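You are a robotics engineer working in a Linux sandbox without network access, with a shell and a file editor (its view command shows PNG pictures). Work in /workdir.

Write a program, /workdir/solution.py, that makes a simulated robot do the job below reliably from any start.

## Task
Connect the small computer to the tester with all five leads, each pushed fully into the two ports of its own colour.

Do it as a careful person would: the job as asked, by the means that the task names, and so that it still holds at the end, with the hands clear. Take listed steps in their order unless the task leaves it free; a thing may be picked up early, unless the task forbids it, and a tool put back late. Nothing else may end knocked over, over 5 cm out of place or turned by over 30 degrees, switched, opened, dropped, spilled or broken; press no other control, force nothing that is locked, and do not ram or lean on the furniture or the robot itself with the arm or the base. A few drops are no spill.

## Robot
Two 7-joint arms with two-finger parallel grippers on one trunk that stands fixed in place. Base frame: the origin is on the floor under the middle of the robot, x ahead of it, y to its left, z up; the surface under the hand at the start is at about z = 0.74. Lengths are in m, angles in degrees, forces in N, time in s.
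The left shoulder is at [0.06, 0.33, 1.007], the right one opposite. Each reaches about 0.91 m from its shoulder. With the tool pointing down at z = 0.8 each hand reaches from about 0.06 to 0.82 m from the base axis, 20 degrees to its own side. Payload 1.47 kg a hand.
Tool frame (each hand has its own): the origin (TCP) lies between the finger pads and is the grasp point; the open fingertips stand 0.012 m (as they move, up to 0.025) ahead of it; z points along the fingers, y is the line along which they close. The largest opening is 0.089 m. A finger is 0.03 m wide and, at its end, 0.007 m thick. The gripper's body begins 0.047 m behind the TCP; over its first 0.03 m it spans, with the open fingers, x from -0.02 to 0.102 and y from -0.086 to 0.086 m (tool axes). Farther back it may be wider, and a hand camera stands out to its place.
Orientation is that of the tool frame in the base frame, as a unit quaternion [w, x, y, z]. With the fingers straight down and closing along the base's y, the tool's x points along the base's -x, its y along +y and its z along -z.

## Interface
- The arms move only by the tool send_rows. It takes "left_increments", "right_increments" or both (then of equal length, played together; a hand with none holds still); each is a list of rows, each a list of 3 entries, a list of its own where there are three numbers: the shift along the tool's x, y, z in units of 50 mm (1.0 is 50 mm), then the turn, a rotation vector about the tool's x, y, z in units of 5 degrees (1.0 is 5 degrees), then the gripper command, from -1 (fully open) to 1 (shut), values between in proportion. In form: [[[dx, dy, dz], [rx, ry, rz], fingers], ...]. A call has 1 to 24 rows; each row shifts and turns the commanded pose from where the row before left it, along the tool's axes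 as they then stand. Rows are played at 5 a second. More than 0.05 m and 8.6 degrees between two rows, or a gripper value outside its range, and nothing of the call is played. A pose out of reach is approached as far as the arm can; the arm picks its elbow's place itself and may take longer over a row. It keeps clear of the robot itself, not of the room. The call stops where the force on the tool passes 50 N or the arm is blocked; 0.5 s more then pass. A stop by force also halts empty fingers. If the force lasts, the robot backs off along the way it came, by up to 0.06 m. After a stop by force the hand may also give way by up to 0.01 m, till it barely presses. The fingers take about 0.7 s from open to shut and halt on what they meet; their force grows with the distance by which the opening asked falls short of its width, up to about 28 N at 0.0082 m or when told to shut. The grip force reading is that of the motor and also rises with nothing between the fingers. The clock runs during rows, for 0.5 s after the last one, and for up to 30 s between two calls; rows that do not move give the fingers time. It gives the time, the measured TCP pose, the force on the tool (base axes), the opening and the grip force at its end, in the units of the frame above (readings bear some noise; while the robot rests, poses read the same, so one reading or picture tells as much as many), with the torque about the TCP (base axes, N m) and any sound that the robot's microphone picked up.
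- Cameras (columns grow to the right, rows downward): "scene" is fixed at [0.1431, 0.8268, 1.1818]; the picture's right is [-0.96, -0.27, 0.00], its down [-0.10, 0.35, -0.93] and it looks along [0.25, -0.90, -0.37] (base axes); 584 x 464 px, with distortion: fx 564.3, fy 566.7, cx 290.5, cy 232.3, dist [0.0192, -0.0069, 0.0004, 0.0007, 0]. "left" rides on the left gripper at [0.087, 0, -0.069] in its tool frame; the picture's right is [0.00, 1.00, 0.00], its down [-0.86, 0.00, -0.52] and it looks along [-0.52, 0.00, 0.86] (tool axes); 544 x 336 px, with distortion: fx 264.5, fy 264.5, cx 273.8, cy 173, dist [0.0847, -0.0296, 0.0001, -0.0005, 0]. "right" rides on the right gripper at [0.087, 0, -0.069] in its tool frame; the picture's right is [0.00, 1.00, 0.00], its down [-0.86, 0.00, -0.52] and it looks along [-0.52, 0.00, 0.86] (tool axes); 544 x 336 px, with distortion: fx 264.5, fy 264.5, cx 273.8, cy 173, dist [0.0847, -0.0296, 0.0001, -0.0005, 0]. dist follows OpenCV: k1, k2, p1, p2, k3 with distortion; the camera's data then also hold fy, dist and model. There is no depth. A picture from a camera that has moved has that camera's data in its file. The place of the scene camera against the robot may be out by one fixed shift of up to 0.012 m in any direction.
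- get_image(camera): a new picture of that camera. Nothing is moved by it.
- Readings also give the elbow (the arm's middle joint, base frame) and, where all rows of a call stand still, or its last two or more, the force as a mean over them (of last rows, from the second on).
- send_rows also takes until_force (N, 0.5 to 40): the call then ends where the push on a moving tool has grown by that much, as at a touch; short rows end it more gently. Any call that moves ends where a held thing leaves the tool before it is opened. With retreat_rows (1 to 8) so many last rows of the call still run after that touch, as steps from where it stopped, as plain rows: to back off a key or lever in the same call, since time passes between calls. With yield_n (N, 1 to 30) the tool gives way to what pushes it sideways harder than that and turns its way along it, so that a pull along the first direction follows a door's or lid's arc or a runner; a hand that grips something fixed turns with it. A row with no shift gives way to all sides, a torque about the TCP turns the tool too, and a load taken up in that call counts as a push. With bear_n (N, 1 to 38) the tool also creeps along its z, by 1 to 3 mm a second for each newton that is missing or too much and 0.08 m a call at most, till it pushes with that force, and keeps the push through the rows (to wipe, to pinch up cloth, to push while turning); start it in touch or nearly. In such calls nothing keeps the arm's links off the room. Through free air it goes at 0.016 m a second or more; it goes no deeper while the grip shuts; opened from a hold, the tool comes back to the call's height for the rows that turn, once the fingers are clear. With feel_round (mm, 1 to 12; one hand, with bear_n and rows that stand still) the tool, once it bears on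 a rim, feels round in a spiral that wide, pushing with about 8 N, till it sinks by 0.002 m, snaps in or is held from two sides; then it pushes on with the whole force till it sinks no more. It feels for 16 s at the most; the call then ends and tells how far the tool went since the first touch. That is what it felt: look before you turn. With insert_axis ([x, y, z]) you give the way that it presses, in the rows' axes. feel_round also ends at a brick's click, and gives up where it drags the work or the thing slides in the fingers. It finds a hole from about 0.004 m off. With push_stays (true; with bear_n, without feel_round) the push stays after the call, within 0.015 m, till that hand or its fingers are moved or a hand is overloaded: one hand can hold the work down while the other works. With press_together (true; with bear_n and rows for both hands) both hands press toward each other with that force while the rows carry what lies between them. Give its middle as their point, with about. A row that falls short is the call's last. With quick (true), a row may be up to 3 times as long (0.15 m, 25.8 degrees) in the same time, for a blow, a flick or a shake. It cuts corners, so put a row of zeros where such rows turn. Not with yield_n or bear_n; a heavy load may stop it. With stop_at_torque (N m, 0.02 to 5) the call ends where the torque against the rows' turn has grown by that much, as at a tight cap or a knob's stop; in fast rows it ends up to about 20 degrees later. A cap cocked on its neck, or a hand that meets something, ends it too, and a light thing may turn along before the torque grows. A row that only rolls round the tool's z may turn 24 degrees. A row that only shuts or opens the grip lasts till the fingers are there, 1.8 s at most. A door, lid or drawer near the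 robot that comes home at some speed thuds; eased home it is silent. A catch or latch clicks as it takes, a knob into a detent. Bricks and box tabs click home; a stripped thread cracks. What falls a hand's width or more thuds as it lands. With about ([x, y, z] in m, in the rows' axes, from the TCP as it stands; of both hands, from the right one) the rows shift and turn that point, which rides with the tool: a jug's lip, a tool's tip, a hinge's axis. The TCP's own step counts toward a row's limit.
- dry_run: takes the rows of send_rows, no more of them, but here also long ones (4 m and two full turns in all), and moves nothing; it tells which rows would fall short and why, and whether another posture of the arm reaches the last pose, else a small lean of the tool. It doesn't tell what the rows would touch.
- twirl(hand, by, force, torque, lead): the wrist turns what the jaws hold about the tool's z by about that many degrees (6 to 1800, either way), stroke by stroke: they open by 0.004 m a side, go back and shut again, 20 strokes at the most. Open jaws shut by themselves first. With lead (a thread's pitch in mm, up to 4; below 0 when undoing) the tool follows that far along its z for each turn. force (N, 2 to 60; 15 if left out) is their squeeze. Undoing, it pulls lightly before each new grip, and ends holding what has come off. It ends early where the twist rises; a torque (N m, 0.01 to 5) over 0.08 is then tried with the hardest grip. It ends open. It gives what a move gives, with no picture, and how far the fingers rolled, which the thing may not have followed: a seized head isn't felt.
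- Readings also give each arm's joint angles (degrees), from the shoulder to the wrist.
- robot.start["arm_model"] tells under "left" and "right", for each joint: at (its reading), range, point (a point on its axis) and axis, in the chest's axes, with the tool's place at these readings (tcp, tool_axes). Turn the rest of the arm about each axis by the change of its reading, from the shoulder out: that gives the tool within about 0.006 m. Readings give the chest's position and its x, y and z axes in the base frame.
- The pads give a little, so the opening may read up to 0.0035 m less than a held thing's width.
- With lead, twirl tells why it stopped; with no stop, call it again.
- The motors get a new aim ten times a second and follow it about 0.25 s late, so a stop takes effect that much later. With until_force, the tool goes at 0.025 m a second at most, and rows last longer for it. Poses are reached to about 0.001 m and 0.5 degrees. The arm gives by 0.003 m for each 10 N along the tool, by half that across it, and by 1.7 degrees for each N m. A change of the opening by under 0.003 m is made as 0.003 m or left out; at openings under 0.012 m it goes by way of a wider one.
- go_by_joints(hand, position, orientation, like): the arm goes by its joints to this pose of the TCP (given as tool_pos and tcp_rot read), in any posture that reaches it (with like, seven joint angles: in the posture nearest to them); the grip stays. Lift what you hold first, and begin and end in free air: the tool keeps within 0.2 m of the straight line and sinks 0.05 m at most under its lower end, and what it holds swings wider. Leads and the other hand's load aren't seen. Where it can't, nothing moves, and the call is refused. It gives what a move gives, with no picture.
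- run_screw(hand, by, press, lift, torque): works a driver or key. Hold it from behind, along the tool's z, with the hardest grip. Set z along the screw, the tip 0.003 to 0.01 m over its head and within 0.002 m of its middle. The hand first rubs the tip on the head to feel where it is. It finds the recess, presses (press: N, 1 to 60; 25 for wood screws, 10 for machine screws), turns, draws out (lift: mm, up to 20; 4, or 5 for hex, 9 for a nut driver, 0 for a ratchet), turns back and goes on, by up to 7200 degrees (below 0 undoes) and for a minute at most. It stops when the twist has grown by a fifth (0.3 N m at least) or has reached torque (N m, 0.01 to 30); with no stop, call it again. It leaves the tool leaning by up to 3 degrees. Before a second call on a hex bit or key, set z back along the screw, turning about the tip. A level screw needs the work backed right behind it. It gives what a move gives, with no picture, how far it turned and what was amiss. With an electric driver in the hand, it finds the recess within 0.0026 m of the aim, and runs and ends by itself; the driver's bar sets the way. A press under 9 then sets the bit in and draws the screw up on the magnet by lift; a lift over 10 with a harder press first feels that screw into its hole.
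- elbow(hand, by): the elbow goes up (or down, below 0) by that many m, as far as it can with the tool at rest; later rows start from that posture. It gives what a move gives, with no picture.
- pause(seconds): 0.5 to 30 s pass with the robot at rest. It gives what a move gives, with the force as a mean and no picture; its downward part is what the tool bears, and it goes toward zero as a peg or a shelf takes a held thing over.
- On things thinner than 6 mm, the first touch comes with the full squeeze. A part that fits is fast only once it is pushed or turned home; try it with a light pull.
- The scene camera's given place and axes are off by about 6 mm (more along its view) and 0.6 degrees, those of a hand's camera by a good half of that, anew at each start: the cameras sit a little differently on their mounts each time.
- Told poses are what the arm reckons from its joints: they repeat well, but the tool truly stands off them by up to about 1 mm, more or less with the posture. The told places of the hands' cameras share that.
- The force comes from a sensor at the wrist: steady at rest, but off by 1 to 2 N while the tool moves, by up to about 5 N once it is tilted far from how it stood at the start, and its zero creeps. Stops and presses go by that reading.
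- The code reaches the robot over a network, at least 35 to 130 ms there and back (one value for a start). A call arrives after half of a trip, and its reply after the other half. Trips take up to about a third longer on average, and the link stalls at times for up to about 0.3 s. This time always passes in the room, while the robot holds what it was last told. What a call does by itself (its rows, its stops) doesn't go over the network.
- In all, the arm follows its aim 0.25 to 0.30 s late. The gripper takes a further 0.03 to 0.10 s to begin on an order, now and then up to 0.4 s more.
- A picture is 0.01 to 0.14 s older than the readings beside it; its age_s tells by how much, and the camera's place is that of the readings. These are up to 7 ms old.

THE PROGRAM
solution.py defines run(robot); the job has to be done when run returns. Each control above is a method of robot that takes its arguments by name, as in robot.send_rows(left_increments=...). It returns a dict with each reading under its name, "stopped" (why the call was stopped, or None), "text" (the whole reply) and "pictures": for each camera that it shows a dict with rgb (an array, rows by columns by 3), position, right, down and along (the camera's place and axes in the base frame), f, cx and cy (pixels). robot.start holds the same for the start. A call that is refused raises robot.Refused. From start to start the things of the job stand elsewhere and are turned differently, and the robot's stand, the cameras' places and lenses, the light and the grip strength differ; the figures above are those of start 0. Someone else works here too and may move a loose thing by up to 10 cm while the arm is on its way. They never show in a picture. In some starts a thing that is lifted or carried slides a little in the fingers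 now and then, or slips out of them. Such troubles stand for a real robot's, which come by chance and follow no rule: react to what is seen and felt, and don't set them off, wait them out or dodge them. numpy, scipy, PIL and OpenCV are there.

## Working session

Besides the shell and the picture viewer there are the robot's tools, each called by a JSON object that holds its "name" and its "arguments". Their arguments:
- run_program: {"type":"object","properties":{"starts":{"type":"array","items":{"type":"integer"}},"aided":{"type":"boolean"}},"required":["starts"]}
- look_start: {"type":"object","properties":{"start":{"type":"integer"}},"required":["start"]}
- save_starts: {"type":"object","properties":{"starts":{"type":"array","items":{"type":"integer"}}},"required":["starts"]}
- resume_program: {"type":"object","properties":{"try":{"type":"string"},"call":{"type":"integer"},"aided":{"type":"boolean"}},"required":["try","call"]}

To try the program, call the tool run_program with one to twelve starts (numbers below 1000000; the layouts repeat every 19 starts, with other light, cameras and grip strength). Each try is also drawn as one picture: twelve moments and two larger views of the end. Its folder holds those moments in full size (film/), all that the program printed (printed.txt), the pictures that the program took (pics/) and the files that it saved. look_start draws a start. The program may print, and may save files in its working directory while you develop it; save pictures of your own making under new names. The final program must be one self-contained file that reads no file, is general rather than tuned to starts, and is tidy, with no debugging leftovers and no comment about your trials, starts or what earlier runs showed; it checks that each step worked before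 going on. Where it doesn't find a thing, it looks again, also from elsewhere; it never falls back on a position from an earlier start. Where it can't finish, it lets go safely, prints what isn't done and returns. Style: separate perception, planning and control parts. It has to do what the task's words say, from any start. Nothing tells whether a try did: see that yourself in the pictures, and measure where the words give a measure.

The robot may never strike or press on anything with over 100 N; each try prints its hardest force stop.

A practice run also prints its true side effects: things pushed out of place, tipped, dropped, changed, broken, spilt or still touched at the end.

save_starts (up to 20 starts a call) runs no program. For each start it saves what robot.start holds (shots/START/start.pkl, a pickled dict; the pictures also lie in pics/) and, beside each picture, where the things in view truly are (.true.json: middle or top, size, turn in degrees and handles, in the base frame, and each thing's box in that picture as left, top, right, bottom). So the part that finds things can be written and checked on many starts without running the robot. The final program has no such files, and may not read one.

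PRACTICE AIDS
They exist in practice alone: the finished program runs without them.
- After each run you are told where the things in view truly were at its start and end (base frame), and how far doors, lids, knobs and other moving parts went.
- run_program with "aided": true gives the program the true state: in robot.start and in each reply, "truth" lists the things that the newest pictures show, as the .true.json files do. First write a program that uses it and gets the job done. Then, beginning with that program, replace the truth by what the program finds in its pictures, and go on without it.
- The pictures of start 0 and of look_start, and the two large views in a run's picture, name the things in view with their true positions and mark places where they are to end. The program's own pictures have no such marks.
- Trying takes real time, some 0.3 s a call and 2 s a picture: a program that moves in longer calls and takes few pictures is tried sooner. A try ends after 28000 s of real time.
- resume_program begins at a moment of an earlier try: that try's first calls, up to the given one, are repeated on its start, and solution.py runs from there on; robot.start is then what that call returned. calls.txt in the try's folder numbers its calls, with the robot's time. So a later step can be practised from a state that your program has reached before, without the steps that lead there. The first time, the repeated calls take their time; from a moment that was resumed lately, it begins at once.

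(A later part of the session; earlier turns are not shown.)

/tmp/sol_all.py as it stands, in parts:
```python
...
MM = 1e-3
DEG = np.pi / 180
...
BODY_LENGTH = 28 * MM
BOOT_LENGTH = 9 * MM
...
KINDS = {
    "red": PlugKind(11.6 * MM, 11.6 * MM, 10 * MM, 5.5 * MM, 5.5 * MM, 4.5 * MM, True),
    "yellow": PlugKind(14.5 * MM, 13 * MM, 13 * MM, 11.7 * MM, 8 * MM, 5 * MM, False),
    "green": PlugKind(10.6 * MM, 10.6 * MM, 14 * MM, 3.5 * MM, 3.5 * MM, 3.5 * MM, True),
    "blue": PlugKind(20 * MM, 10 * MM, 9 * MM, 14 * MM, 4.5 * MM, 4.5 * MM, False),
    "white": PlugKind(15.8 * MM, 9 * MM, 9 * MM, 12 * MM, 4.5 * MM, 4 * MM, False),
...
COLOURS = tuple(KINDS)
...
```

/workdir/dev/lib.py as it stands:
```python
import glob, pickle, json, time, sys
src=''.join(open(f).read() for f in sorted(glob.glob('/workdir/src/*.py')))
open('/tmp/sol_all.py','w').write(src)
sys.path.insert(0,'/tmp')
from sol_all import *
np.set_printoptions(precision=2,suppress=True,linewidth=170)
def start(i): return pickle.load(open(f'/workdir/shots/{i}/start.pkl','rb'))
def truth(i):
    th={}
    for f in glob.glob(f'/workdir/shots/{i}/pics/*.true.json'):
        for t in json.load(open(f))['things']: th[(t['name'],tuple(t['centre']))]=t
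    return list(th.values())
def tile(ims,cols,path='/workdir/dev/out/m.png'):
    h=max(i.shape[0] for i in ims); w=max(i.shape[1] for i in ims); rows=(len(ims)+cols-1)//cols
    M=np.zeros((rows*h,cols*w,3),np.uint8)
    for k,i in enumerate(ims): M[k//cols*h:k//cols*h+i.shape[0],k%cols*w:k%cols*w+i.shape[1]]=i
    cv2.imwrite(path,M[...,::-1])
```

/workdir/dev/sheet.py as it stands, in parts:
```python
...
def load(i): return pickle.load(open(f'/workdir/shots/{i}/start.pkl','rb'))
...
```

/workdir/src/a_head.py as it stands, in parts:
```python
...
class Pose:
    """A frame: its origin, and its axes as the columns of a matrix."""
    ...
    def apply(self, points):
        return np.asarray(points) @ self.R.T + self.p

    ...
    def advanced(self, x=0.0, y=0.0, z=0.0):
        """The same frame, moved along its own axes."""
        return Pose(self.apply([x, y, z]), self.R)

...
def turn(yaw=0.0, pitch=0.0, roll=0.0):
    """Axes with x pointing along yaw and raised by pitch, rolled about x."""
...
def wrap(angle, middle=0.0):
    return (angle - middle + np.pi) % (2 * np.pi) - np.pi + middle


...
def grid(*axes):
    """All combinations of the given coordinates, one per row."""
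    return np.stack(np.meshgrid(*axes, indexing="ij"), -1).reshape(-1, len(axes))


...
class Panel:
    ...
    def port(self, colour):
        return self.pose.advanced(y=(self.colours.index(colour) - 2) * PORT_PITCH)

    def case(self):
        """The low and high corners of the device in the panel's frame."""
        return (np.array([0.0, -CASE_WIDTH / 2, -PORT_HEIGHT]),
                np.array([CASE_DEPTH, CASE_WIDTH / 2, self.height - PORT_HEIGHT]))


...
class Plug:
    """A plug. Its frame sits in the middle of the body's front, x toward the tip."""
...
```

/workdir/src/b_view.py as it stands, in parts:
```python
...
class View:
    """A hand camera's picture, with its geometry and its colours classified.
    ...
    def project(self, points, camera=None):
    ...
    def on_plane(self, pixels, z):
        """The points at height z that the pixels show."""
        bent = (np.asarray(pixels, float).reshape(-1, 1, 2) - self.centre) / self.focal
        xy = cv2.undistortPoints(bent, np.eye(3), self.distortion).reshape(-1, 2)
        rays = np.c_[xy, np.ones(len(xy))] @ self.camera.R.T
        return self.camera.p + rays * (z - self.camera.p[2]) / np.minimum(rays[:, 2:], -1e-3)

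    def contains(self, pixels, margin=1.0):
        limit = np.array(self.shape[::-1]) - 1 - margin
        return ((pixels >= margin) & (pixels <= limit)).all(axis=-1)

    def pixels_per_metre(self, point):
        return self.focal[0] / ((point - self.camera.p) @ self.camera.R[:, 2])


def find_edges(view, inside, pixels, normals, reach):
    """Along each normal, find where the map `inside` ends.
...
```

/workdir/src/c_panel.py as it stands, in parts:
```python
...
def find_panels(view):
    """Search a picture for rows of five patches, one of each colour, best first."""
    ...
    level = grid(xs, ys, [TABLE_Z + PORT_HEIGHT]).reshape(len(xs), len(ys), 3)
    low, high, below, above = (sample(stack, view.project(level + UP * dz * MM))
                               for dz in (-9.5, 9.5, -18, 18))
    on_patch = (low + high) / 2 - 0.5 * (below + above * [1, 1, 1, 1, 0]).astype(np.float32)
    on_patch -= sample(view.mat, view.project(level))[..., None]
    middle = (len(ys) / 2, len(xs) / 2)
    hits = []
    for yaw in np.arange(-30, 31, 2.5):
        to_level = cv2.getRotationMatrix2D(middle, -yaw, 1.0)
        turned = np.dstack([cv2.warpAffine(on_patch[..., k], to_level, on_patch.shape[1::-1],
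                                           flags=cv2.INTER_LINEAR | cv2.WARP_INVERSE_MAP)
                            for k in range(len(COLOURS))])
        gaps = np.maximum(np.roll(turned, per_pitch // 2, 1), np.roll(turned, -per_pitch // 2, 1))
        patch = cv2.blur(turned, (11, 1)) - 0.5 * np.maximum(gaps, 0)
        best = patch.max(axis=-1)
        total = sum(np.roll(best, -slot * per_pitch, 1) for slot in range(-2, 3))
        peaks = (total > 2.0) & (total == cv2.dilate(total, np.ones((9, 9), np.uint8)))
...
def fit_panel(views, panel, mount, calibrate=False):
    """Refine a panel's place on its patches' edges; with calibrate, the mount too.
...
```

```bash
cd /workdir/src; sed -i 's/getRotationMatrix2D(middle, -yaw, 1.0)/getRotationMatrix2D(middle, yaw, 1.0)/' c_panel.py
cat > d_plug.py <<'E'
# ---- Plugs -------------------------------------------------------------------

def section(x, width, height, is_round):
    """The corners of a plug's cross-section at x."""
    if is_round:
        angles = np.arange(20) * np.pi / 10
        y, z = np.cos(angles) * width / 2, np.sin(angles) * height / 2
    else:
        bevel = min(0.8 * MM, height / 12)
        y = np.outer([1, -1, 1, -1], [width / 2, width / 2 - bevel]).ravel()
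        z = np.outer([1, 1, -1, -1], [height / 2 - bevel, height / 2]).ravel()
    return np.c_[np.full(len(y), x), y, z]


def plug_parts(kind):
    """The corners of the convex parts of a plug, in its frame."""
    def piece(is_round, *sections):
        return np.vstack([section(x, width, height, is_round) for x, width, height in sections])

    edge, back, boot_end = 0.6 * MM, -BODY_LENGTH, -BODY_LENGTH - BOOT_LENGTH
    full, bevelled = (kind.width, kind.height), (kind.width - 2 * edge, kind.height - 2 * edge)
    tip = (kind.tip_width, kind.tip_height)
    return {
        "body": piece(kind.is_round, (0.0, *bevelled), (-edge, *full),
                      (back + edge, *full), (back, *bevelled)),
        "boot": piece(True, (back, 7.6 * MM, 7.6 * MM), (boot_end, 5.2 * MM, 5.2 * MM)),
        "cord": piece(True, (boot_end, kind.cord, kind.cord),
                      (boot_end - 7 * MM, kind.cord + 3 * MM, kind.cord + 3 * MM)),
        "tip": piece(kind.is_round, (0.0, *tip), (kind.tip_length - MM, *tip),
                     (kind.tip_length, tip[0] - 1.5 * MM, tip[1] - 1.5 * MM)),
    }


PARTS = {colour: plug_parts(kind) for colour, kind in KINDS.items()}


def paint(shape, *outlines):
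    """A mask of the convex hulls of sets of pixel positions."""
    mask = np.zeros(shape, np.uint8)
    for pixels in outlines:
        hull = cv2.convexHull(np.round(np.asarray(pixels) * 16).astype(np.int32))
        cv2.fillConvexPoly(mask, hull, 1, cv2.LINE_8, 4)
    return mask


def grow(mask, pixels):
    size = 2 * int(round(pixels)) + 1
    return cv2.dilate(mask, cv2.getStructuringElement(cv2.MORPH_ELLIPSE, (size, size)))


def box_corners(low, high):
    return grid(*zip(low, high))


def fixed_things_mask(view, panels):
    """Where the picture shows the devices or the plugs seated in them."""
    outlines = []
    for panel in panels:
        outlines.append(panel.pose.apply(box_corners(*panel.case())))
        for colour in panel.seated:
            parts = PARTS[colour]
            outlines.append(panel.port(colour).apply(np.r_[parts["body"], parts["boot"]]))
    ahead = [points for points in outlines
             if ((points - view.camera.p) @ view.camera.R[:, 2]).min() > 0.01]
    return grow(paint(view.shape, *(straight_hull(view, points) for points in ahead)), 2)


def straight_hull(view, points):
    """Pixels of the points and of places between them, for hulls that leave the picture."""
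    if len(points) > 8:
        return view.project(points)
    shares = np.linspace(0, 1, 9)[:, None, None, None]
    between = (points[:, None] * shares + points[None] * (1 - shares)).reshape(-1, 3)
    return view.project(between)


def window(image, corner, size):
    """A square cut from an image, zero where it leaves the image."""
    shift = np.float32([[1, 0, -corner[0]], [0, 1, -corner[1]]])
    return cv2.warpAffine(image, shift, (size, size), flags=cv2.INTER_NEAREST)


def match_plug(view, colour, poses, reach, ignore=None):
    """Slide the outline of a plug in each pose over the picture by up to reach pixels.

    The body and the boot have to show the plug's colour (or another lead that
    lies across them) and the ring round them must not. Returns the best score
    (about 1 for a clear plug), its pose and its shift in pixels.
    """
    own = view.colour[colour] if ignore is None else view.colour[colour] * (1 - ignore)
    others = sum(view.colour[other] for other in COLOURS if other != colour)
    if ignore is not None:
        others = others * (1 - ignore)
    middle = Plug(colour, poses[0]).middle
    scale = view.pixels_per_metre(middle)
    half = int(min(40 * MM * scale, 110))
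    corner = np.round(view.project(middle)).astype(int) - half
    size = 2 * half + 1
    own, others = (window(image.astype(np.float32), corner - reach, size + 2 * reach)
                   for image in (own, others))
    covered = np.minimum(own + 0.6 * others, 1.0)
    best = (-np.inf, poses[0], np.zeros(2))
    for pose in poses:
        body, boot, cord, tip = (
            paint((size, size), view.project(pose.apply(PARTS[colour][name])) - corner)
            for name in ("body", "boot", "cord", "tip"))
        whole = body | boot | (tip if colour == "white" else 0)
        ring = grow(whole, max(3.5 * MM * scale, 3)) & ~grow(whole | cord, 1) & 1
        front = ring & grow(tip, 3 * MM * scale)
        inner = cv2.erode(body, np.ones((2, 2), np.uint8))
        stalk = (boot | cord) & ~body & 1

        def mean(mask):
            return mask.astype(np.float32) / max(int(mask.sum()), 1)

        score = (cv2.matchTemplate(covered, 0.8 * mean(inner) + 0.3 * mean(stalk), cv2.TM_CCORR)
                 - cv2.matchTemplate(own, mean(ring) + 0.4 * mean(front), cv2.TM_CCORR))
        _, top, _, place = cv2.minMaxLoc(score)
        if top > best[0]:
            best = (top, pose, np.array(place, float) - reach)
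    return best


def outline_points(view, colour, pose, part, hidden_by):
    """Points along a part's outline: in the plug's frame, as pixels, and their normals."""
    corners = PARTS[colour][part]
    pixels = view.project(pose.apply(corners))
    hull = cv2.convexHull(pixels.astype(np.float32), returnPoints=False).ravel()
    ends = np.r_[hull, hull[0]]
    sides = np.diff(pixels[ends], axis=0)
    lengths = np.linalg.norm(sides, axis=1) + 1e-9
    walked = np.r_[0, np.cumsum(lengths)]
    stops = np.arange(0.5, walked[-1], 1.3)
    side = np.searchsorted(walked, stops) - 1
    share = ((stops - walked[side]) / lengths[side])[:, None]
    points = corners[ends[side]] * (1 - share) + corners[ends[side + 1]] * share
    places = pixels[ends[side]] + sides[side] * share
    normals = sides[side, ::-1] * [1, -1] / lengths[side, None]
    normals *= np.sign(((places - pixels.mean(axis=0)) * normals).sum(axis=1, keepdims=True))
    keep = np.ones(len(points), bool)
    for name in hidden_by:
        cover = cv2.convexHull(view.project(pose.apply(PARTS[colour][name])).astype(np.float32))
        keep &= np.array([cv2.pointPolygonTest(cover, tuple(place), True) < -1.0
                          for place in places])
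    return points[keep], places[keep], normals[keep]


def displaced(pose, change):
    """A plug's pose after a shift and a turn about its middle, both in its own axes."""
    pivot = np.array([-BODY_LENGTH / 2, 0.0, 0.0])
    spin = turn(change[5], change[4], change[3])
    return pose @ Pose(pivot - spin @ pivot + change[:3], spin)


def fit_plug(view, colour, expected, spread, start=None, in_hand=False):
    """Refine a plug's pose on the edges of its outline.

    spread tells how far the plug may be off the expected pose, in the order of
    `displaced`. Returns that change and the share of the outline that agrees.
    """
    own = view.colour[colour]
    metal = (1 - view.mat) * view.grey
    if colour == "white":
        own = metal if in_hand else own
    parts = [("body", ("boot", "cord") + (("tip",) if in_hand or colour == "white" else ()), own),
             ("boot", ("body", "cord"), own)]
    if in_hand:
        parts.append(("tip", ("body",), metal))
    change = np.zeros(6) if start is None else np.array(start, float)
    agreeing = 0.0
    for reach in (4, 3, 2, 2):
        pose, edges, tried = displaced(expected, change), [], 0
        for part, hidden_by, inside in parts:
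            points, pixels, normals = outline_points(view, colour, pose, part, hidden_by)
            if in_hand and part == "body":
                free = abs(points[:, 1]) < KINDS[colour].width / 2 - 1.2 * MM
                points, pixels, normals = points[free], pixels[free], normals[free]
            if len(points):
                offsets, good = find_edges(view, inside.astype(np.float32), pixels, normals, reach)
                edges.append(np.c_[points, pixels + offsets[:, None] * normals, normals][good])
                tried += len(points)
        edges = np.vstack(edges) if edges else np.zeros((0, 7))
        if len(edges) < 8:
            return change, 0.0

        def misfit(values):
            pixels = view.project(displaced(expected, values).apply(edges[:, :3]))
            return ((pixels - edges[:, 3:5]) * edges[:, 5:]).sum(axis=1)

        soft = reach / 4

        def cost(values):
            errors = misfit(values)
            return np.r_[np.sign(errors) * soft * np.sqrt(np.log1p((errors / soft) ** 2)),
                         values / spread]

        change = least_squares(cost, change, x_scale=spread, max_nfev=10).x
        agreeing = (abs(misfit(change)) < 1.0).sum() / tried
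    return change, agreeing


def lying_pose(middle, yaw):
    return Pose(np.asarray(middle, float), turn(yaw)).advanced(x=BODY_LENGTH / 2)


def locate_on_mat(view, colour, middle, yaws, reach, ignore):
    """The plug that lies on the mat near a point, at about one of the given yaws."""
    score, pose, shift = match_plug(view, colour, [lying_pose(middle, yaw) for yaw in yaws],
                                    reach, ignore)
    middle = view.on_plane(view.project(middle) + shift, middle[2])[0]
    pose = lying_pose(middle, pose.heading)
    if score > 0.5:
        spread = np.array([4 * MM, 4 * MM, 0.05 * MM, 0.1 * DEG, 0.1 * DEG, 10 * DEG])
        change, agreeing = fit_plug(view, colour, pose, spread)
        if agreeing > 0.25:
            pose = displaced(pose, change)
    return Plug(colour, lying_pose(Plug(colour, pose).middle, pose.heading), score)


def find_plugs(view, panels, colours):
    """All loose plugs of the given colours that a picture shows, best first."""
    ignore = fixed_things_mask(view, panels)
    table_z = np.mean([panel.table_z for panel in panels])
    scale = view.pixels_per_metre(view.on_plane(view.centre, table_z)[0])
    plugs = []
    for colour in colours:
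        kind, own = KINDS[colour], view.colour[colour] * (1 - ignore)
        thick = cv2.GaussianBlur(own.astype(np.float32), (0, 0), 0.33 * kind.width * scale)
        wide = cv2.GaussianBlur(own.astype(np.float32), (0, 0), 25 * MM * scale)
        peaks = (thick > 0.52) & (wide < 0.45) & (thick == cv2.dilate(thick, np.ones((11, 11))))
        spots = np.argwhere(peaks)[np.argsort(-thick[peaks])][:8, ::-1]
        found = []
        for middle in view.on_plane(spots, table_z + kind.height / 2) if len(spots) else []:
            if np.linalg.norm(middle - view.camera.p) > 0.6 or any(
                    np.linalg.norm(middle - plug.middle) < 18 * MM for plug in found):
                continue
            plug = locate_on_mat(view, colour, middle, np.arange(0, 360, 10) * DEG,
                                 int(11 * MM * scale), ignore)
            ends = view.project(plug.pose.apply([[0.0, 0, 0], [-BODY_LENGTH - BOOT_LENGTH, 0, 0]]))
            if plug.score > 0.62 and view.contains(ends, 3).all():
                found.append(plug)
        plugs += found
    return sorted(plugs, key=lambda plug: -plug.score)


E
cat > ../dev/t2.py <<'E'
from lib import *
ims=[]
for i in range(19):
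    s=start(i); T=truth(i); out=[]
    for h in ('left','right'):
        v=View(s['pictures'][h],np.zeros(6)); ps=[]
        for hh in ('left','right'):
            vv=View(s['pictures'][hh],np.zeros(6))
            for p in find_panels(vv):
                if all(p.colours!=q.colours for q in ps): p.place=fit_panel([vv],p,np.zeros(6))[0]; ps.append(p)
        t=time.time(); pl=find_plugs(v,ps,COLOURS); t=time.time()-t
        tr=[x for x in json.load(open(f'/workdir/shots/{i}/pics/000_{h}.true.json'))['things'] if 'plug' in x['name']]
        seen=set()
        for p in pl:
            c=p.pose.apply([(p.kind.tip_length-BODY_LENGTH)/2,0,0])
            cand=[(np.linalg.norm(c[:2]-x['centre'][:2]),k) for k,x in enumerate(tr) if x['name'].startswith(p.colour)]
            d,k=min(cand) if cand else (1,0)
            dy=wrap(p.pose.heading-(tr[k]['yaw']+90)*DEG)/DEG
            if d>0.015: out.append(f'FALSE {h[0]} {p.colour} {p.score:.2f} {c[:2]}')
            else:
                seen.add(k)
                if abs(dy)>6 or p.score<0.72: out.append(f'weak {h[0]} {p.colour} {p.score:.2f} dyaw {dy:.0f}')
        for k,x in enumerate(tr):
            if k not in seen and 'box' in x and x['box'][0]>0 and x['box'][1]>0 and x['box'][2]<543: out.append(f"MISS {h[0]} {x['name'][:5]} {x['box']}")
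    print(i,'%.2f'%t,len(pl),out)
E
cd ../dev; python3 t2.py
```

```text
0 1.72 8 ['FALSE l green 0.75 [0.4  0.56]', 'FALSE l green 0.69 [0.4  0.53]', 'FALSE l yellow 0.68 [0.41 0.56]', 'FALSE l white 0.63 [ 0.45 -0.19]', 'FALSE r yellow 0.88 [ 0.36 -0.44]', 'FALSE r yellow 0.87 [ 0.36 -0.47]', 'FALSE r green 0.85 [ 0.59 -0.33]', 'FALSE r blue 0.62 [ 0.54 -0.44]', 'MISS r green [160, 189, 191, 198]']
1 1.66 6 ['FALSE l yellow 0.63 [0.31 0.01]', 'FALSE l white 0.63 [ 0.32 -0.24]', 'FALSE r white 0.70 [ 0.33 -0.22]', 'FALSE r red 0.63 [ 0.33 -0.19]']
2 1.66 6 ['FALSE l green 0.78 [0.35 0.51]', 'FALSE l green 0.71 [0.35 0.48]', 'FALSE l yellow 0.70 [0.35 0.51]', 'FALSE r green 0.73 [ 0.43 -0.04]', 'FALSE r green 0.68 [ 0.42 -0.15]', 'FALSE r yellow 0.68 [ 0.4  -0.22]']
3 1.21 6 ['FALSE l white 0.76 [0.73 0.23]', 'FALSE l green 0.69 [ 0.4  -0.12]', 'FALSE r green 0.71 [ 0.39 -0.11]', 'FALSE r blue 0.67 [ 0.52 -0.49]', 'FALSE r green 0.64 [ 0.39 -0.09]', 'FALSE r yellow 0.64 [ 0.39 -0.11]']
4 1.74 11 ['FALSE l green 0.83 [0.46 0.51]', 'FALSE l yellow 0.80 [0.47 0.51]', 'FALSE l green 0.71 [0.46 0.48]', 'FALSE l green 0.69 [ 0.5  -0.13]', 'FALSE l yellow 0.65 [ 0.51 -0.09]', 'FALSE l red 0.65 [0.45 0.54]', 'FALSE r yellow 0.90 [ 0.4  -0.59]', 'FALSE r yellow 0.89 [ 0.4  -0.49]', 'FALSE r green 0.72 [ 0.5  -0.13]', 'FALSE r blue 0.70 [ 0.58 -0.49]', 'FALSE r green 0.68 [ 0.5  -0.16]', 'FALSE r yellow 0.64 [ 0.52 -0.09]']
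5 1.03 1 ['FALSE l red 0.84 [ 0.55 -0.17]', 'FALSE l white 0.63 [0.37 0.28]', 'FALSE r white 0.74 [ 0.77 -0.37]']
6 1.29 4 ['FALSE r blue 0.64 [ 0.54 -0.49]']
7 1.60 12 ['FALSE l white 0.72 [0.78 0.23]', 'FALSE l green 0.67 [ 0.42 -0.1 ]', 'FALSE l red 0.65 [ 0.43 -0.11]', 'FALSE l yellow 0.64 [ 0.43 -0.1 ]', 'FALSE r yellow 0.79 [ 0.36 -0.52]', 'FALSE r green 0.78 [0.43 0.03]', 'FALSE r green 0.71 [ 0.43 -0.11]', 'FALSE r red 0.67 [ 0.43 -0.1 ]', 'FALSE r yellow 0.65 [ 0.42 -0.1 ]', 'FALSE r red 0.63 [ 0.43 -0.  ]']
8 1.15 5 ['FALSE l white 0.62 [0.39 0.22]', 'FALSE r yellow 0.77 [ 0.33 -0.49]']
9 1.30 5 ['FALSE r yellow 0.83 [ 0.34 -0.53]', 'FALSE r white 0.65 [ 0.32 -0.42]', 'MISS r yello [205, 114, 236, 126]']
10 1.57 10 ['FALSE l green 0.71 [0.46 0.08]', 'FALSE l green 0.65 [0.45 0.05]', 'FALSE l green 0.63 [ 0.47 -0.08]', 'FALSE r yellow 0.82 [ 0.38 -0.43]', 'FALSE r blue 0.75 [ 0.58 -0.44]', 'FALSE r white 0.71 [ 0.77 -0.32]', 'FALSE r green 0.68 [0.46 0.07]', 'FALSE r green 0.66 [0.45 0.03]']
11 1.19 3 ['FALSE l white 0.72 [0.74 0.23]', 'FALSE l white 0.66 [ 0.74 -0.12]']
12 1.24 11 ['FALSE l green 0.80 [0.46 0.42]', 'FALSE l yellow 0.78 [0.47 0.41]', 'FALSE l green 0.72 [0.46 0.38]', 'FALSE l green 0.68 [ 0.52 -0.11]', 'FALSE r yellow 0.85 [ 0.37 -0.58]', 'FALSE r yellow 0.84 [ 0.37 -0.64]', 'FALSE r white 0.67 [ 0.52 -0.31]', 'FALSE r green 0.62 [ 0.52 -0.29]']
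13 1.34 11 ['FALSE r yellow 0.84 [ 0.33 -0.43]', 'FALSE r yellow 0.82 [ 0.33 -0.51]', 'FALSE r white 0.64 [ 0.4  -0.19]']
14 1.13 7 ['FALSE l white 0.63 [0.43 0.26]', 'FALSE r yellow 0.80 [ 0.33 -0.53]', 'FALSE r green 0.66 [ 0.42 -0.06]', 'FALSE r white 0.63 [ 0.31 -0.34]']
15 1.23 13 ['FALSE l green 0.88 [0.56 0.52]', 'FALSE l yellow 0.85 [0.57 0.51]', 'FALSE l blue 0.82 [0.72 0.13]', 'FALSE l blue 0.73 [0.57 0.54]', 'FALSE l green 0.73 [0.56 0.49]', 'FALSE l yellow 0.70 [0.72 0.03]', 'FALSE l red 0.65 [0.73 0.08]', 'FALSE l green 0.62 [ 0.73 -0.03]', 'MISS l green [5, 204, 38, 212]', 'FALSE r green 0.70 [ 0.59 -0.03]', 'FALSE r green 0.69 [0.7  0.02]', 'FALSE r green 0.69 [ 0.6  -0.07]', 'FALSE r white 0.67 [ 0.51 -0.24]', 'FALSE r blue 0.66 [ 0.59 -0.49]', 'FALSE r red 0.63 [0.7  0.12]']
16 1.35 6 ['FALSE l green 0.73 [ 0.41 -0.09]', 'FALSE l white 0.68 [0.43 0.15]', 'FALSE l green 0.66 [0.41 0.08]', 'FALSE l green 0.66 [0.41 0.1 ]', 'FALSE r green 0.73 [ 0.41 -0.08]', 'FALSE r green 0.69 [ 0.41 -0.05]', 'FALSE r green 0.65 [0.41 0.12]']
17 1.21 9 ['FALSE l white 0.77 [0.82 0.16]', 'FALSE l green 0.68 [ 0.56 -0.02]', 'FALSE r yellow 0.91 [ 0.38 -0.62]', 'FALSE r yellow 0.91 [ 0.38 -0.53]', 'FALSE r green 0.67 [ 0.57 -0.02]', 'FALSE r white 0.62 [ 0.39 -0.44]']
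18 1.73 9 ['FALSE l white 0.62 [ 0.46 -0.29]', 'FALSE r yellow 0.91 [ 0.38 -0.54]', 'FALSE r white 0.82 [ 0.79 -0.42]', 'FALSE r green 0.74 [ 0.48 -0.11]', 'FALSE r blue 0.71 [ 0.56 -0.54]', 'FALSE r green 0.70 [ 0.48 -0.07]']
```

```bash
cd /workdir && ls -la . src dev runs && cat src/a_head.py src/b_view.py
```

```text
.:
total 40
drwxr-xr-x  8 agent agent 4096 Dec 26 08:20 .
drwxr-xr-x 22 root  root  4096 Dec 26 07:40 ..
drwxr-xr-x  3 agent agent 4096 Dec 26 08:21 dev
drwxr-xr-x  2 agent agent 4096 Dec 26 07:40 pics
drwxr-xr-x  7 agent agent 4096 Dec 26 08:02 runs
drwxr-xr-x 21 agent agent 4096 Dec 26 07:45 shots
-rw-r--r--  1 agent agent 5140 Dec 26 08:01 solution.py
drwxr-xr-x  2 agent agent 4096 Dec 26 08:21 src
drwxr-xr-x  3 agent agent 4096 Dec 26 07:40 start0

dev:
total 76
drwxr-xr-x 3 agent agent 4096 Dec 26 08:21 .
drwxr-xr-x 8 agent agent 4096 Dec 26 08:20 ..
-rw-r--r-- 1 agent agent 2322 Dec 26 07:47 base.py
-rw-r--r-- 1 agent agent 1376 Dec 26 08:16 c1.py
-rw-r--r-- 1 agent agent  935 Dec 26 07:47 e1.py
-rw-r--r-- 1 agent agent 1309 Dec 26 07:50 e2.py
-rw-r--r-- 1 agent agent 2286 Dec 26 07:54 e3.py
-rw-r--r-- 1 agent agent  975 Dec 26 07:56 e4.py
-rw-r--r-- 1 agent agent 2818 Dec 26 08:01 e5.py
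-rw-r--r-- 1 agent agent 1136 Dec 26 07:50 g1.py
-rw-r--r-- 1 agent agent  388 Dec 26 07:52 g2.py
-rw-r--r-- 1 agent agent 3353 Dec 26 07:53 g3.py
-rw-r--r-- 1 agent agent 1218 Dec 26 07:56 g4.py
-rw-r--r-- 1 agent agent  859 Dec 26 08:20 lib.py
-rw-r--r-- 1 agent agent  739 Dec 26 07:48 mont.py
drwxr-xr-x 2 agent agent 4096 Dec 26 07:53 out
-rw-r--r-- 1 agent agent  888 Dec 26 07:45 sheet.py
-rw-r--r-- 1 agent agent  588 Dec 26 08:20 t1.py
-rw-r--r-- 1 agent agent 1389 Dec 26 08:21 t2.py

runs:
total 28
drwxr-xr-x 7 agent agent 4096 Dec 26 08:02 .
drwxr-xr-x 8 agent agent 4096 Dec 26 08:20 ..
drwxr-xr-x 4 agent agent 4096 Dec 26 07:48 002_start11
drwxr-xr-x 4 agent agent 4096 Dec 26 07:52 003_start11
drwxr-xr-x 4 agent agent 4096 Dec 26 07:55 004_start11
drwxr-xr-x 4 agent agent 4096 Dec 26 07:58 005_start11
drwxr-xr-x 4 agent agent 4096 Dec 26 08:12 006_start11

src:
total 44
drwxr-xr-x 2 agent agent  4096 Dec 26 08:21 .
drwxr-xr-x 8 agent agent  4096 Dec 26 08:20 ..
-rw-r--r-- 1 agent agent  5028 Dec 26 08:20 a_head.py
-rw-r--r-- 1 agent agent  5144 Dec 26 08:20 b_view.py
-rw-r--r-- 1 agent agent  6135 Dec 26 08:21 c_panel.py
-rw-r--r-- 1 agent agent 11349 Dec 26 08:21 d_plug.py
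"""Connect the small computer to the tester with five coloured leads.

Each hand serves the device on its own side. Over and over it looks down at the
mat, picks the loose plug that is best placed, measures the plug in its fingers
and the port on the panel, and presses the plug home. A plug that cannot be
taken squarely is first moved to a clear spot. At the end every port is checked.

The file has four parts: facts and geometry, perception, planning, control.
"""
from dataclasses import dataclass, field, replace

import cv2
import numpy as np
from scipy.optimize import least_squares, linear_sum_assignment
from scipy.spatial.transform import Rotation

# ==============================================================================
# Facts and geometry (metres and radians)
# ==============================================================================

MM = 1e-3
DEG = np.pi / 180
UP = np.array([0.0, 0.0, 1.0])
SIDE = {"left": 1, "right": -1}

TABLE_Z = 0.74
PORT_HEIGHT = 40 * MM
PORT_PITCH = 43 * MM
PATCH_WIDTH, PATCH_HEIGHT = 32.6 * MM, 26.8 * MM
CASE_WIDTH, CASE_DEPTH = 0.25, 0.18
TESTER_HEIGHT, COMPUTER_HEIGHT = 0.122, 0.080

BODY_LENGTH = 28 * MM
BOOT_LENGTH = 9 * MM
CORD_LENGTH = 0.44

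MAX_OPENING = 0.0888
FINGER_REACH = 25.2 * MM
FINGER_HALF_WIDTH = 15 * MM
FINGER_THICKNESS = 7 * MM


@dataclass(frozen=True)
class PlugKind:
    """The sizes of a plug: its coloured body, its metal tip and its cord."""

    width: float
    height: float
    tip_length: float
    tip_width: float
    tip_height: float
    cord: float
    is_round: bool


KINDS = {
    "red": PlugKind(11.6 * MM, 11.6 * MM, 10 * MM, 5.5 * MM, 5.5 * MM, 4.5 * MM, True),
    "yellow": PlugKind(14.5 * MM, 13 * MM, 13 * MM, 11.7 * MM, 8 * MM, 5 * MM, False),
    "green": PlugKind(10.6 * MM, 10.6 * MM, 14 * MM, 3.5 * MM, 3.5 * MM, 3.5 * MM, True),
    "blue": PlugKind(20 * MM, 10 * MM, 9 * MM, 14 * MM, 4.5 * MM, 4.5 * MM, False),
    "white": PlugKind(15.8 * MM, 9 * MM, 9 * MM, 12 * MM, 4.5 * MM, 4 * MM, False),
}
COLOURS = tuple(KINDS)


@dataclass(frozen=True, eq=False)
class Pose:
    """A frame: its origin, and its axes as the columns of a matrix."""

    p: np.ndarray
    R: np.ndarray

    def __matmul__(self, other):
        return Pose(self.p + self.R @ other.p, self.R @ other.R)

    def inverse(self):
        return Pose(-self.R.T @ self.p, self.R.T)

    def apply(self, points):
        return np.asarray(points) @ self.R.T + self.p

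    def shifted(self, offset):
        """The same frame, moved by an offset given in the base frame."""
        return Pose(self.p + offset, self.R)

    def advanced(self, x=0.0, y=0.0, z=0.0):
        """The same frame, moved along its own axes."""
        return Pose(self.apply([x, y, z]), self.R)

    @property
    def heading(self):
        """The yaw of the frame, taken from its y axis."""
        return np.arctan2(-self.R[0, 1], self.R[1, 1])


def turn(yaw=0.0, pitch=0.0, roll=0.0):
    """Axes with x pointing along yaw and raised by pitch, rolled about x."""
    cy, sy, cp, sp = np.cos(yaw), np.sin(yaw), np.cos(pitch), np.sin(pitch)
    cr, sr = np.cos(roll), np.sin(roll)
    return (np.array([[cy, -sy, 0], [sy, cy, 0], [0, 0, 1]])
            @ np.array([[cp, 0, -sp], [0, 1, 0], [sp, 0, cp]])
            @ np.array([[1, 0, 0], [0, cr, -sr], [0, sr, cr]]))


def tool_axes(yaw=0.0, tilt=0.0, lean=0.0):
    """Fingers down with the camera behind them, tilted forward and leant sideways."""
    return turn(yaw, 0.0, lean) @ turn(0.0, tilt) @ np.diag([-1.0, 1.0, -1.0])


def wrap(angle, middle=0.0):
    return (angle - middle + np.pi) % (2 * np.pi) - np.pi + middle


def ramp(value, zero, one):
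    return np.clip((value - zero) / (one - zero), 0.0, 1.0)


def grid(*axes):
    """All combinations of the given coordinates, one per row."""
    return np.stack(np.meshgrid(*axes, indexing="ij"), -1).reshape(-1, len(axes))


@dataclass
class Panel:
    """A device's port panel. Its frame sits on the middle port, x pointing in."""

    place: np.ndarray  # x, y, z, yaw
    colours: tuple  # from the robot's right to its left
    height: float
    seated: set = field(default_factory=set)

    @property
    def pose(self):
        return Pose(self.place[:3], turn(self.place[3]))

    @property
    def table_z(self):
        return self.place[2] - PORT_HEIGHT

    def port(self, colour):
        return self.pose.advanced(y=(self.colours.index(colour) - 2) * PORT_PITCH)

    def case(self):
        """The low and high corners of the device in the panel's frame."""
        return (np.array([0.0, -CASE_WIDTH / 2, -PORT_HEIGHT]),
                np.array([CASE_DEPTH, CASE_WIDTH / 2, self.height - PORT_HEIGHT]))


@dataclass
class Plug:
    """A plug. Its frame sits in the middle of the body's front, x toward the tip."""

    colour: str
    pose: Pose
    score: float = 1.0

    @property
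    def kind(self):
        return KINDS[self.colour]

    @property
    def middle(self):
        return self.pose.apply([-BODY_LENGTH / 2, 0.0, 0.0])


# ==============================================================================
# Perception
# ==============================================================================

def sample(image, pixels):
    """Bilinear samples of an image at pixel positions; zero outside of it."""
    flat = np.asarray(pixels, np.float32).reshape(-1, 2)
    padded = np.zeros((-(-len(flat) // 1024) * 1024, 2), np.float32)
    padded[:len(flat)] = flat
    values = cv2.remap(image, padded.reshape(-1, 1024, 2), None, cv2.INTER_LINEAR)
    values = values.reshape((-1,) + image.shape[2:])[:len(flat)]
    return values.reshape(np.shape(pixels)[:-1] + image.shape[2:])


class View:
    """A hand camera's picture, with its geometry and its colours classified.

    mount is the camera's offset from its told place: a shift and a rotation
    vector, both in the camera's axes.
    """

    def __init__(self, picture, mount):
        self.rgb = cv2.GaussianBlur(np.asarray(picture["rgb"], np.float32), (0, 0), 0.6)
        self.shape = self.rgb.shape[:2]
        self.focal = np.array([picture["f"], picture.get("fy", picture["f"])])
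        self.centre = np.array([picture["cx"], picture["cy"]])
        self.distortion = np.asarray(picture.get("dist", np.zeros(5)), float)
        u, _, v = np.linalg.svd(np.array([picture[k] for k in ("right", "down", "along")]).T)
        self.told = Pose(np.asarray(picture["position"], float), u @ v)
        self.camera = self.mounted(mount)
        self._classify()

    def mounted(self, mount):
        return self.told @ Pose(mount[:3], Rotation.from_rotvec(mount[3:]).as_matrix())

    def _classify(self):
        """Colours are judged against the mat's, which cancels cast and exposure."""
        logs = np.log(self.rgb + 4)
        few = logs[::3, ::3].reshape(-1, 3)
        redness, blueness = few[:, 0] - few[:, 1], few[:, 2] - few[:, 1]
        is_mat = (redness < -0.3) & (abs(blueness + 0.12) < 0.22) & (few[:, 1] > 3.8)
        mat = np.median(few[is_mat], axis=0) if is_mat.sum() > 200 else np.log([70, 120, 106])
        logs = logs - mat.astype(np.float32)
        a, b = logs[..., 0] - logs[..., 1], logs[..., 2] - logs[..., 1]
        self.light = np.exp(logs[..., 1])
        lit = ramp(self.rgb.max(axis=-1), 14, 30)
        self.grey = ramp(np.hypot(a - 0.52, b - 0.13), 0.32, 0.2)
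        self.mat = ramp(np.hypot(0.5 * (a - 0.03), b), 0.19, 0.11) * lit
        self.colour = {
            "red": ramp(a, 0.68, 1.1) * ramp(abs(b - 0.05), 0.45, 0.3) * lit,
            "yellow": ramp(b, -0.25, -0.7) * ramp(a, 0.15, 0.4) * lit,
            "green": ramp(b, -0.1, -0.3) * ramp(a, 0.2, 0.03) * lit,
            "blue": ramp(b, 0.27, 0.55) * ramp(a, 0.36, 0.2) * lit,
            "white": self.grey * ramp(self.light, 1.05, 1.4),
        }

    def project(self, points, camera=None):
        camera = camera or self.camera
        local = (np.asarray(points) - camera.p) @ camera.R
        xy = np.clip(local[..., :2] / np.maximum(local[..., 2:], 1e-3), -1.4, 1.4)
        x, y = xy[..., 0], xy[..., 1]
        k1, k2, p1, p2, k3 = self.distortion
        r2 = x * x + y * y
        scale = 1 + r2 * (k1 + r2 * (k2 + r2 * k3))
        bent = np.stack([x * scale + 2 * p1 * x * y + p2 * (r2 + 2 * x * x),
                         y * scale + p1 * (r2 + 2 * y * y) + 2 * p2 * x * y], -1)
        return bent * self.focal + self.centre

    def on_plane(self, pixels, z):
        """The points at height z that the pixels show."""
        bent = (np.asarray(pixels, float).reshape(-1, 1, 2) - self.centre) / self.focal
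        xy = cv2.undistortPoints(bent, np.eye(3), self.distortion).reshape(-1, 2)
        rays = np.c_[xy, np.ones(len(xy))] @ self.camera.R.T
        return self.camera.p + rays * (z - self.camera.p[2]) / np.minimum(rays[:, 2:], -1e-3)

    def contains(self, pixels, margin=1.0):
        limit = np.array(self.shape[::-1]) - 1 - margin
        return ((pixels >= margin) & (pixels <= limit)).all(axis=-1)

    def pixels_per_metre(self, point):
        return self.focal[0] / ((point - self.camera.p) @ self.camera.R[:, 2])


def find_edges(view, inside, pixels, normals, reach):
    """Along each normal, find where the map `inside` ends.

    Returns the offsets in pixels, set on the steepest change of colour, and
    whether an edge was found.
    """
    step = 0.25
    offsets = np.arange(-reach - 2, reach + 2 + step, step)
    lines = pixels[:, None] + offsets[None, :, None] * normals[:, None]
    rgb, member = sample(view.rgb, lines), sample(inside, lines)
    slope = np.linalg.norm(rgb[:, 10:-6] - rgb[:, 6:-10], axis=-1)
    drop = np.clip(member[:, :-16] - member[:, 16:], 0.0, 0.6)
    rows = np.arange(len(pixels))
    best = np.clip((slope * drop).argmax(axis=1), 1, slope.shape[1] - 2)
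    near = np.exp(-0.5 * ((np.arange(slope.shape[1]) - best[:, None]) * step / 1.2) ** 2)
    weight = near * slope ** 3 + 1e-9
    found = (weight * offsets[8:-8]).sum(axis=1) / weight.sum(axis=1)
    good = (drop[rows, best] > 0.35) & (slope[rows, best] > 3.5) & (abs(found) < reach - 0.3)
    return found, good & view.contains(pixels + found[:, None] * normals, 3)
```

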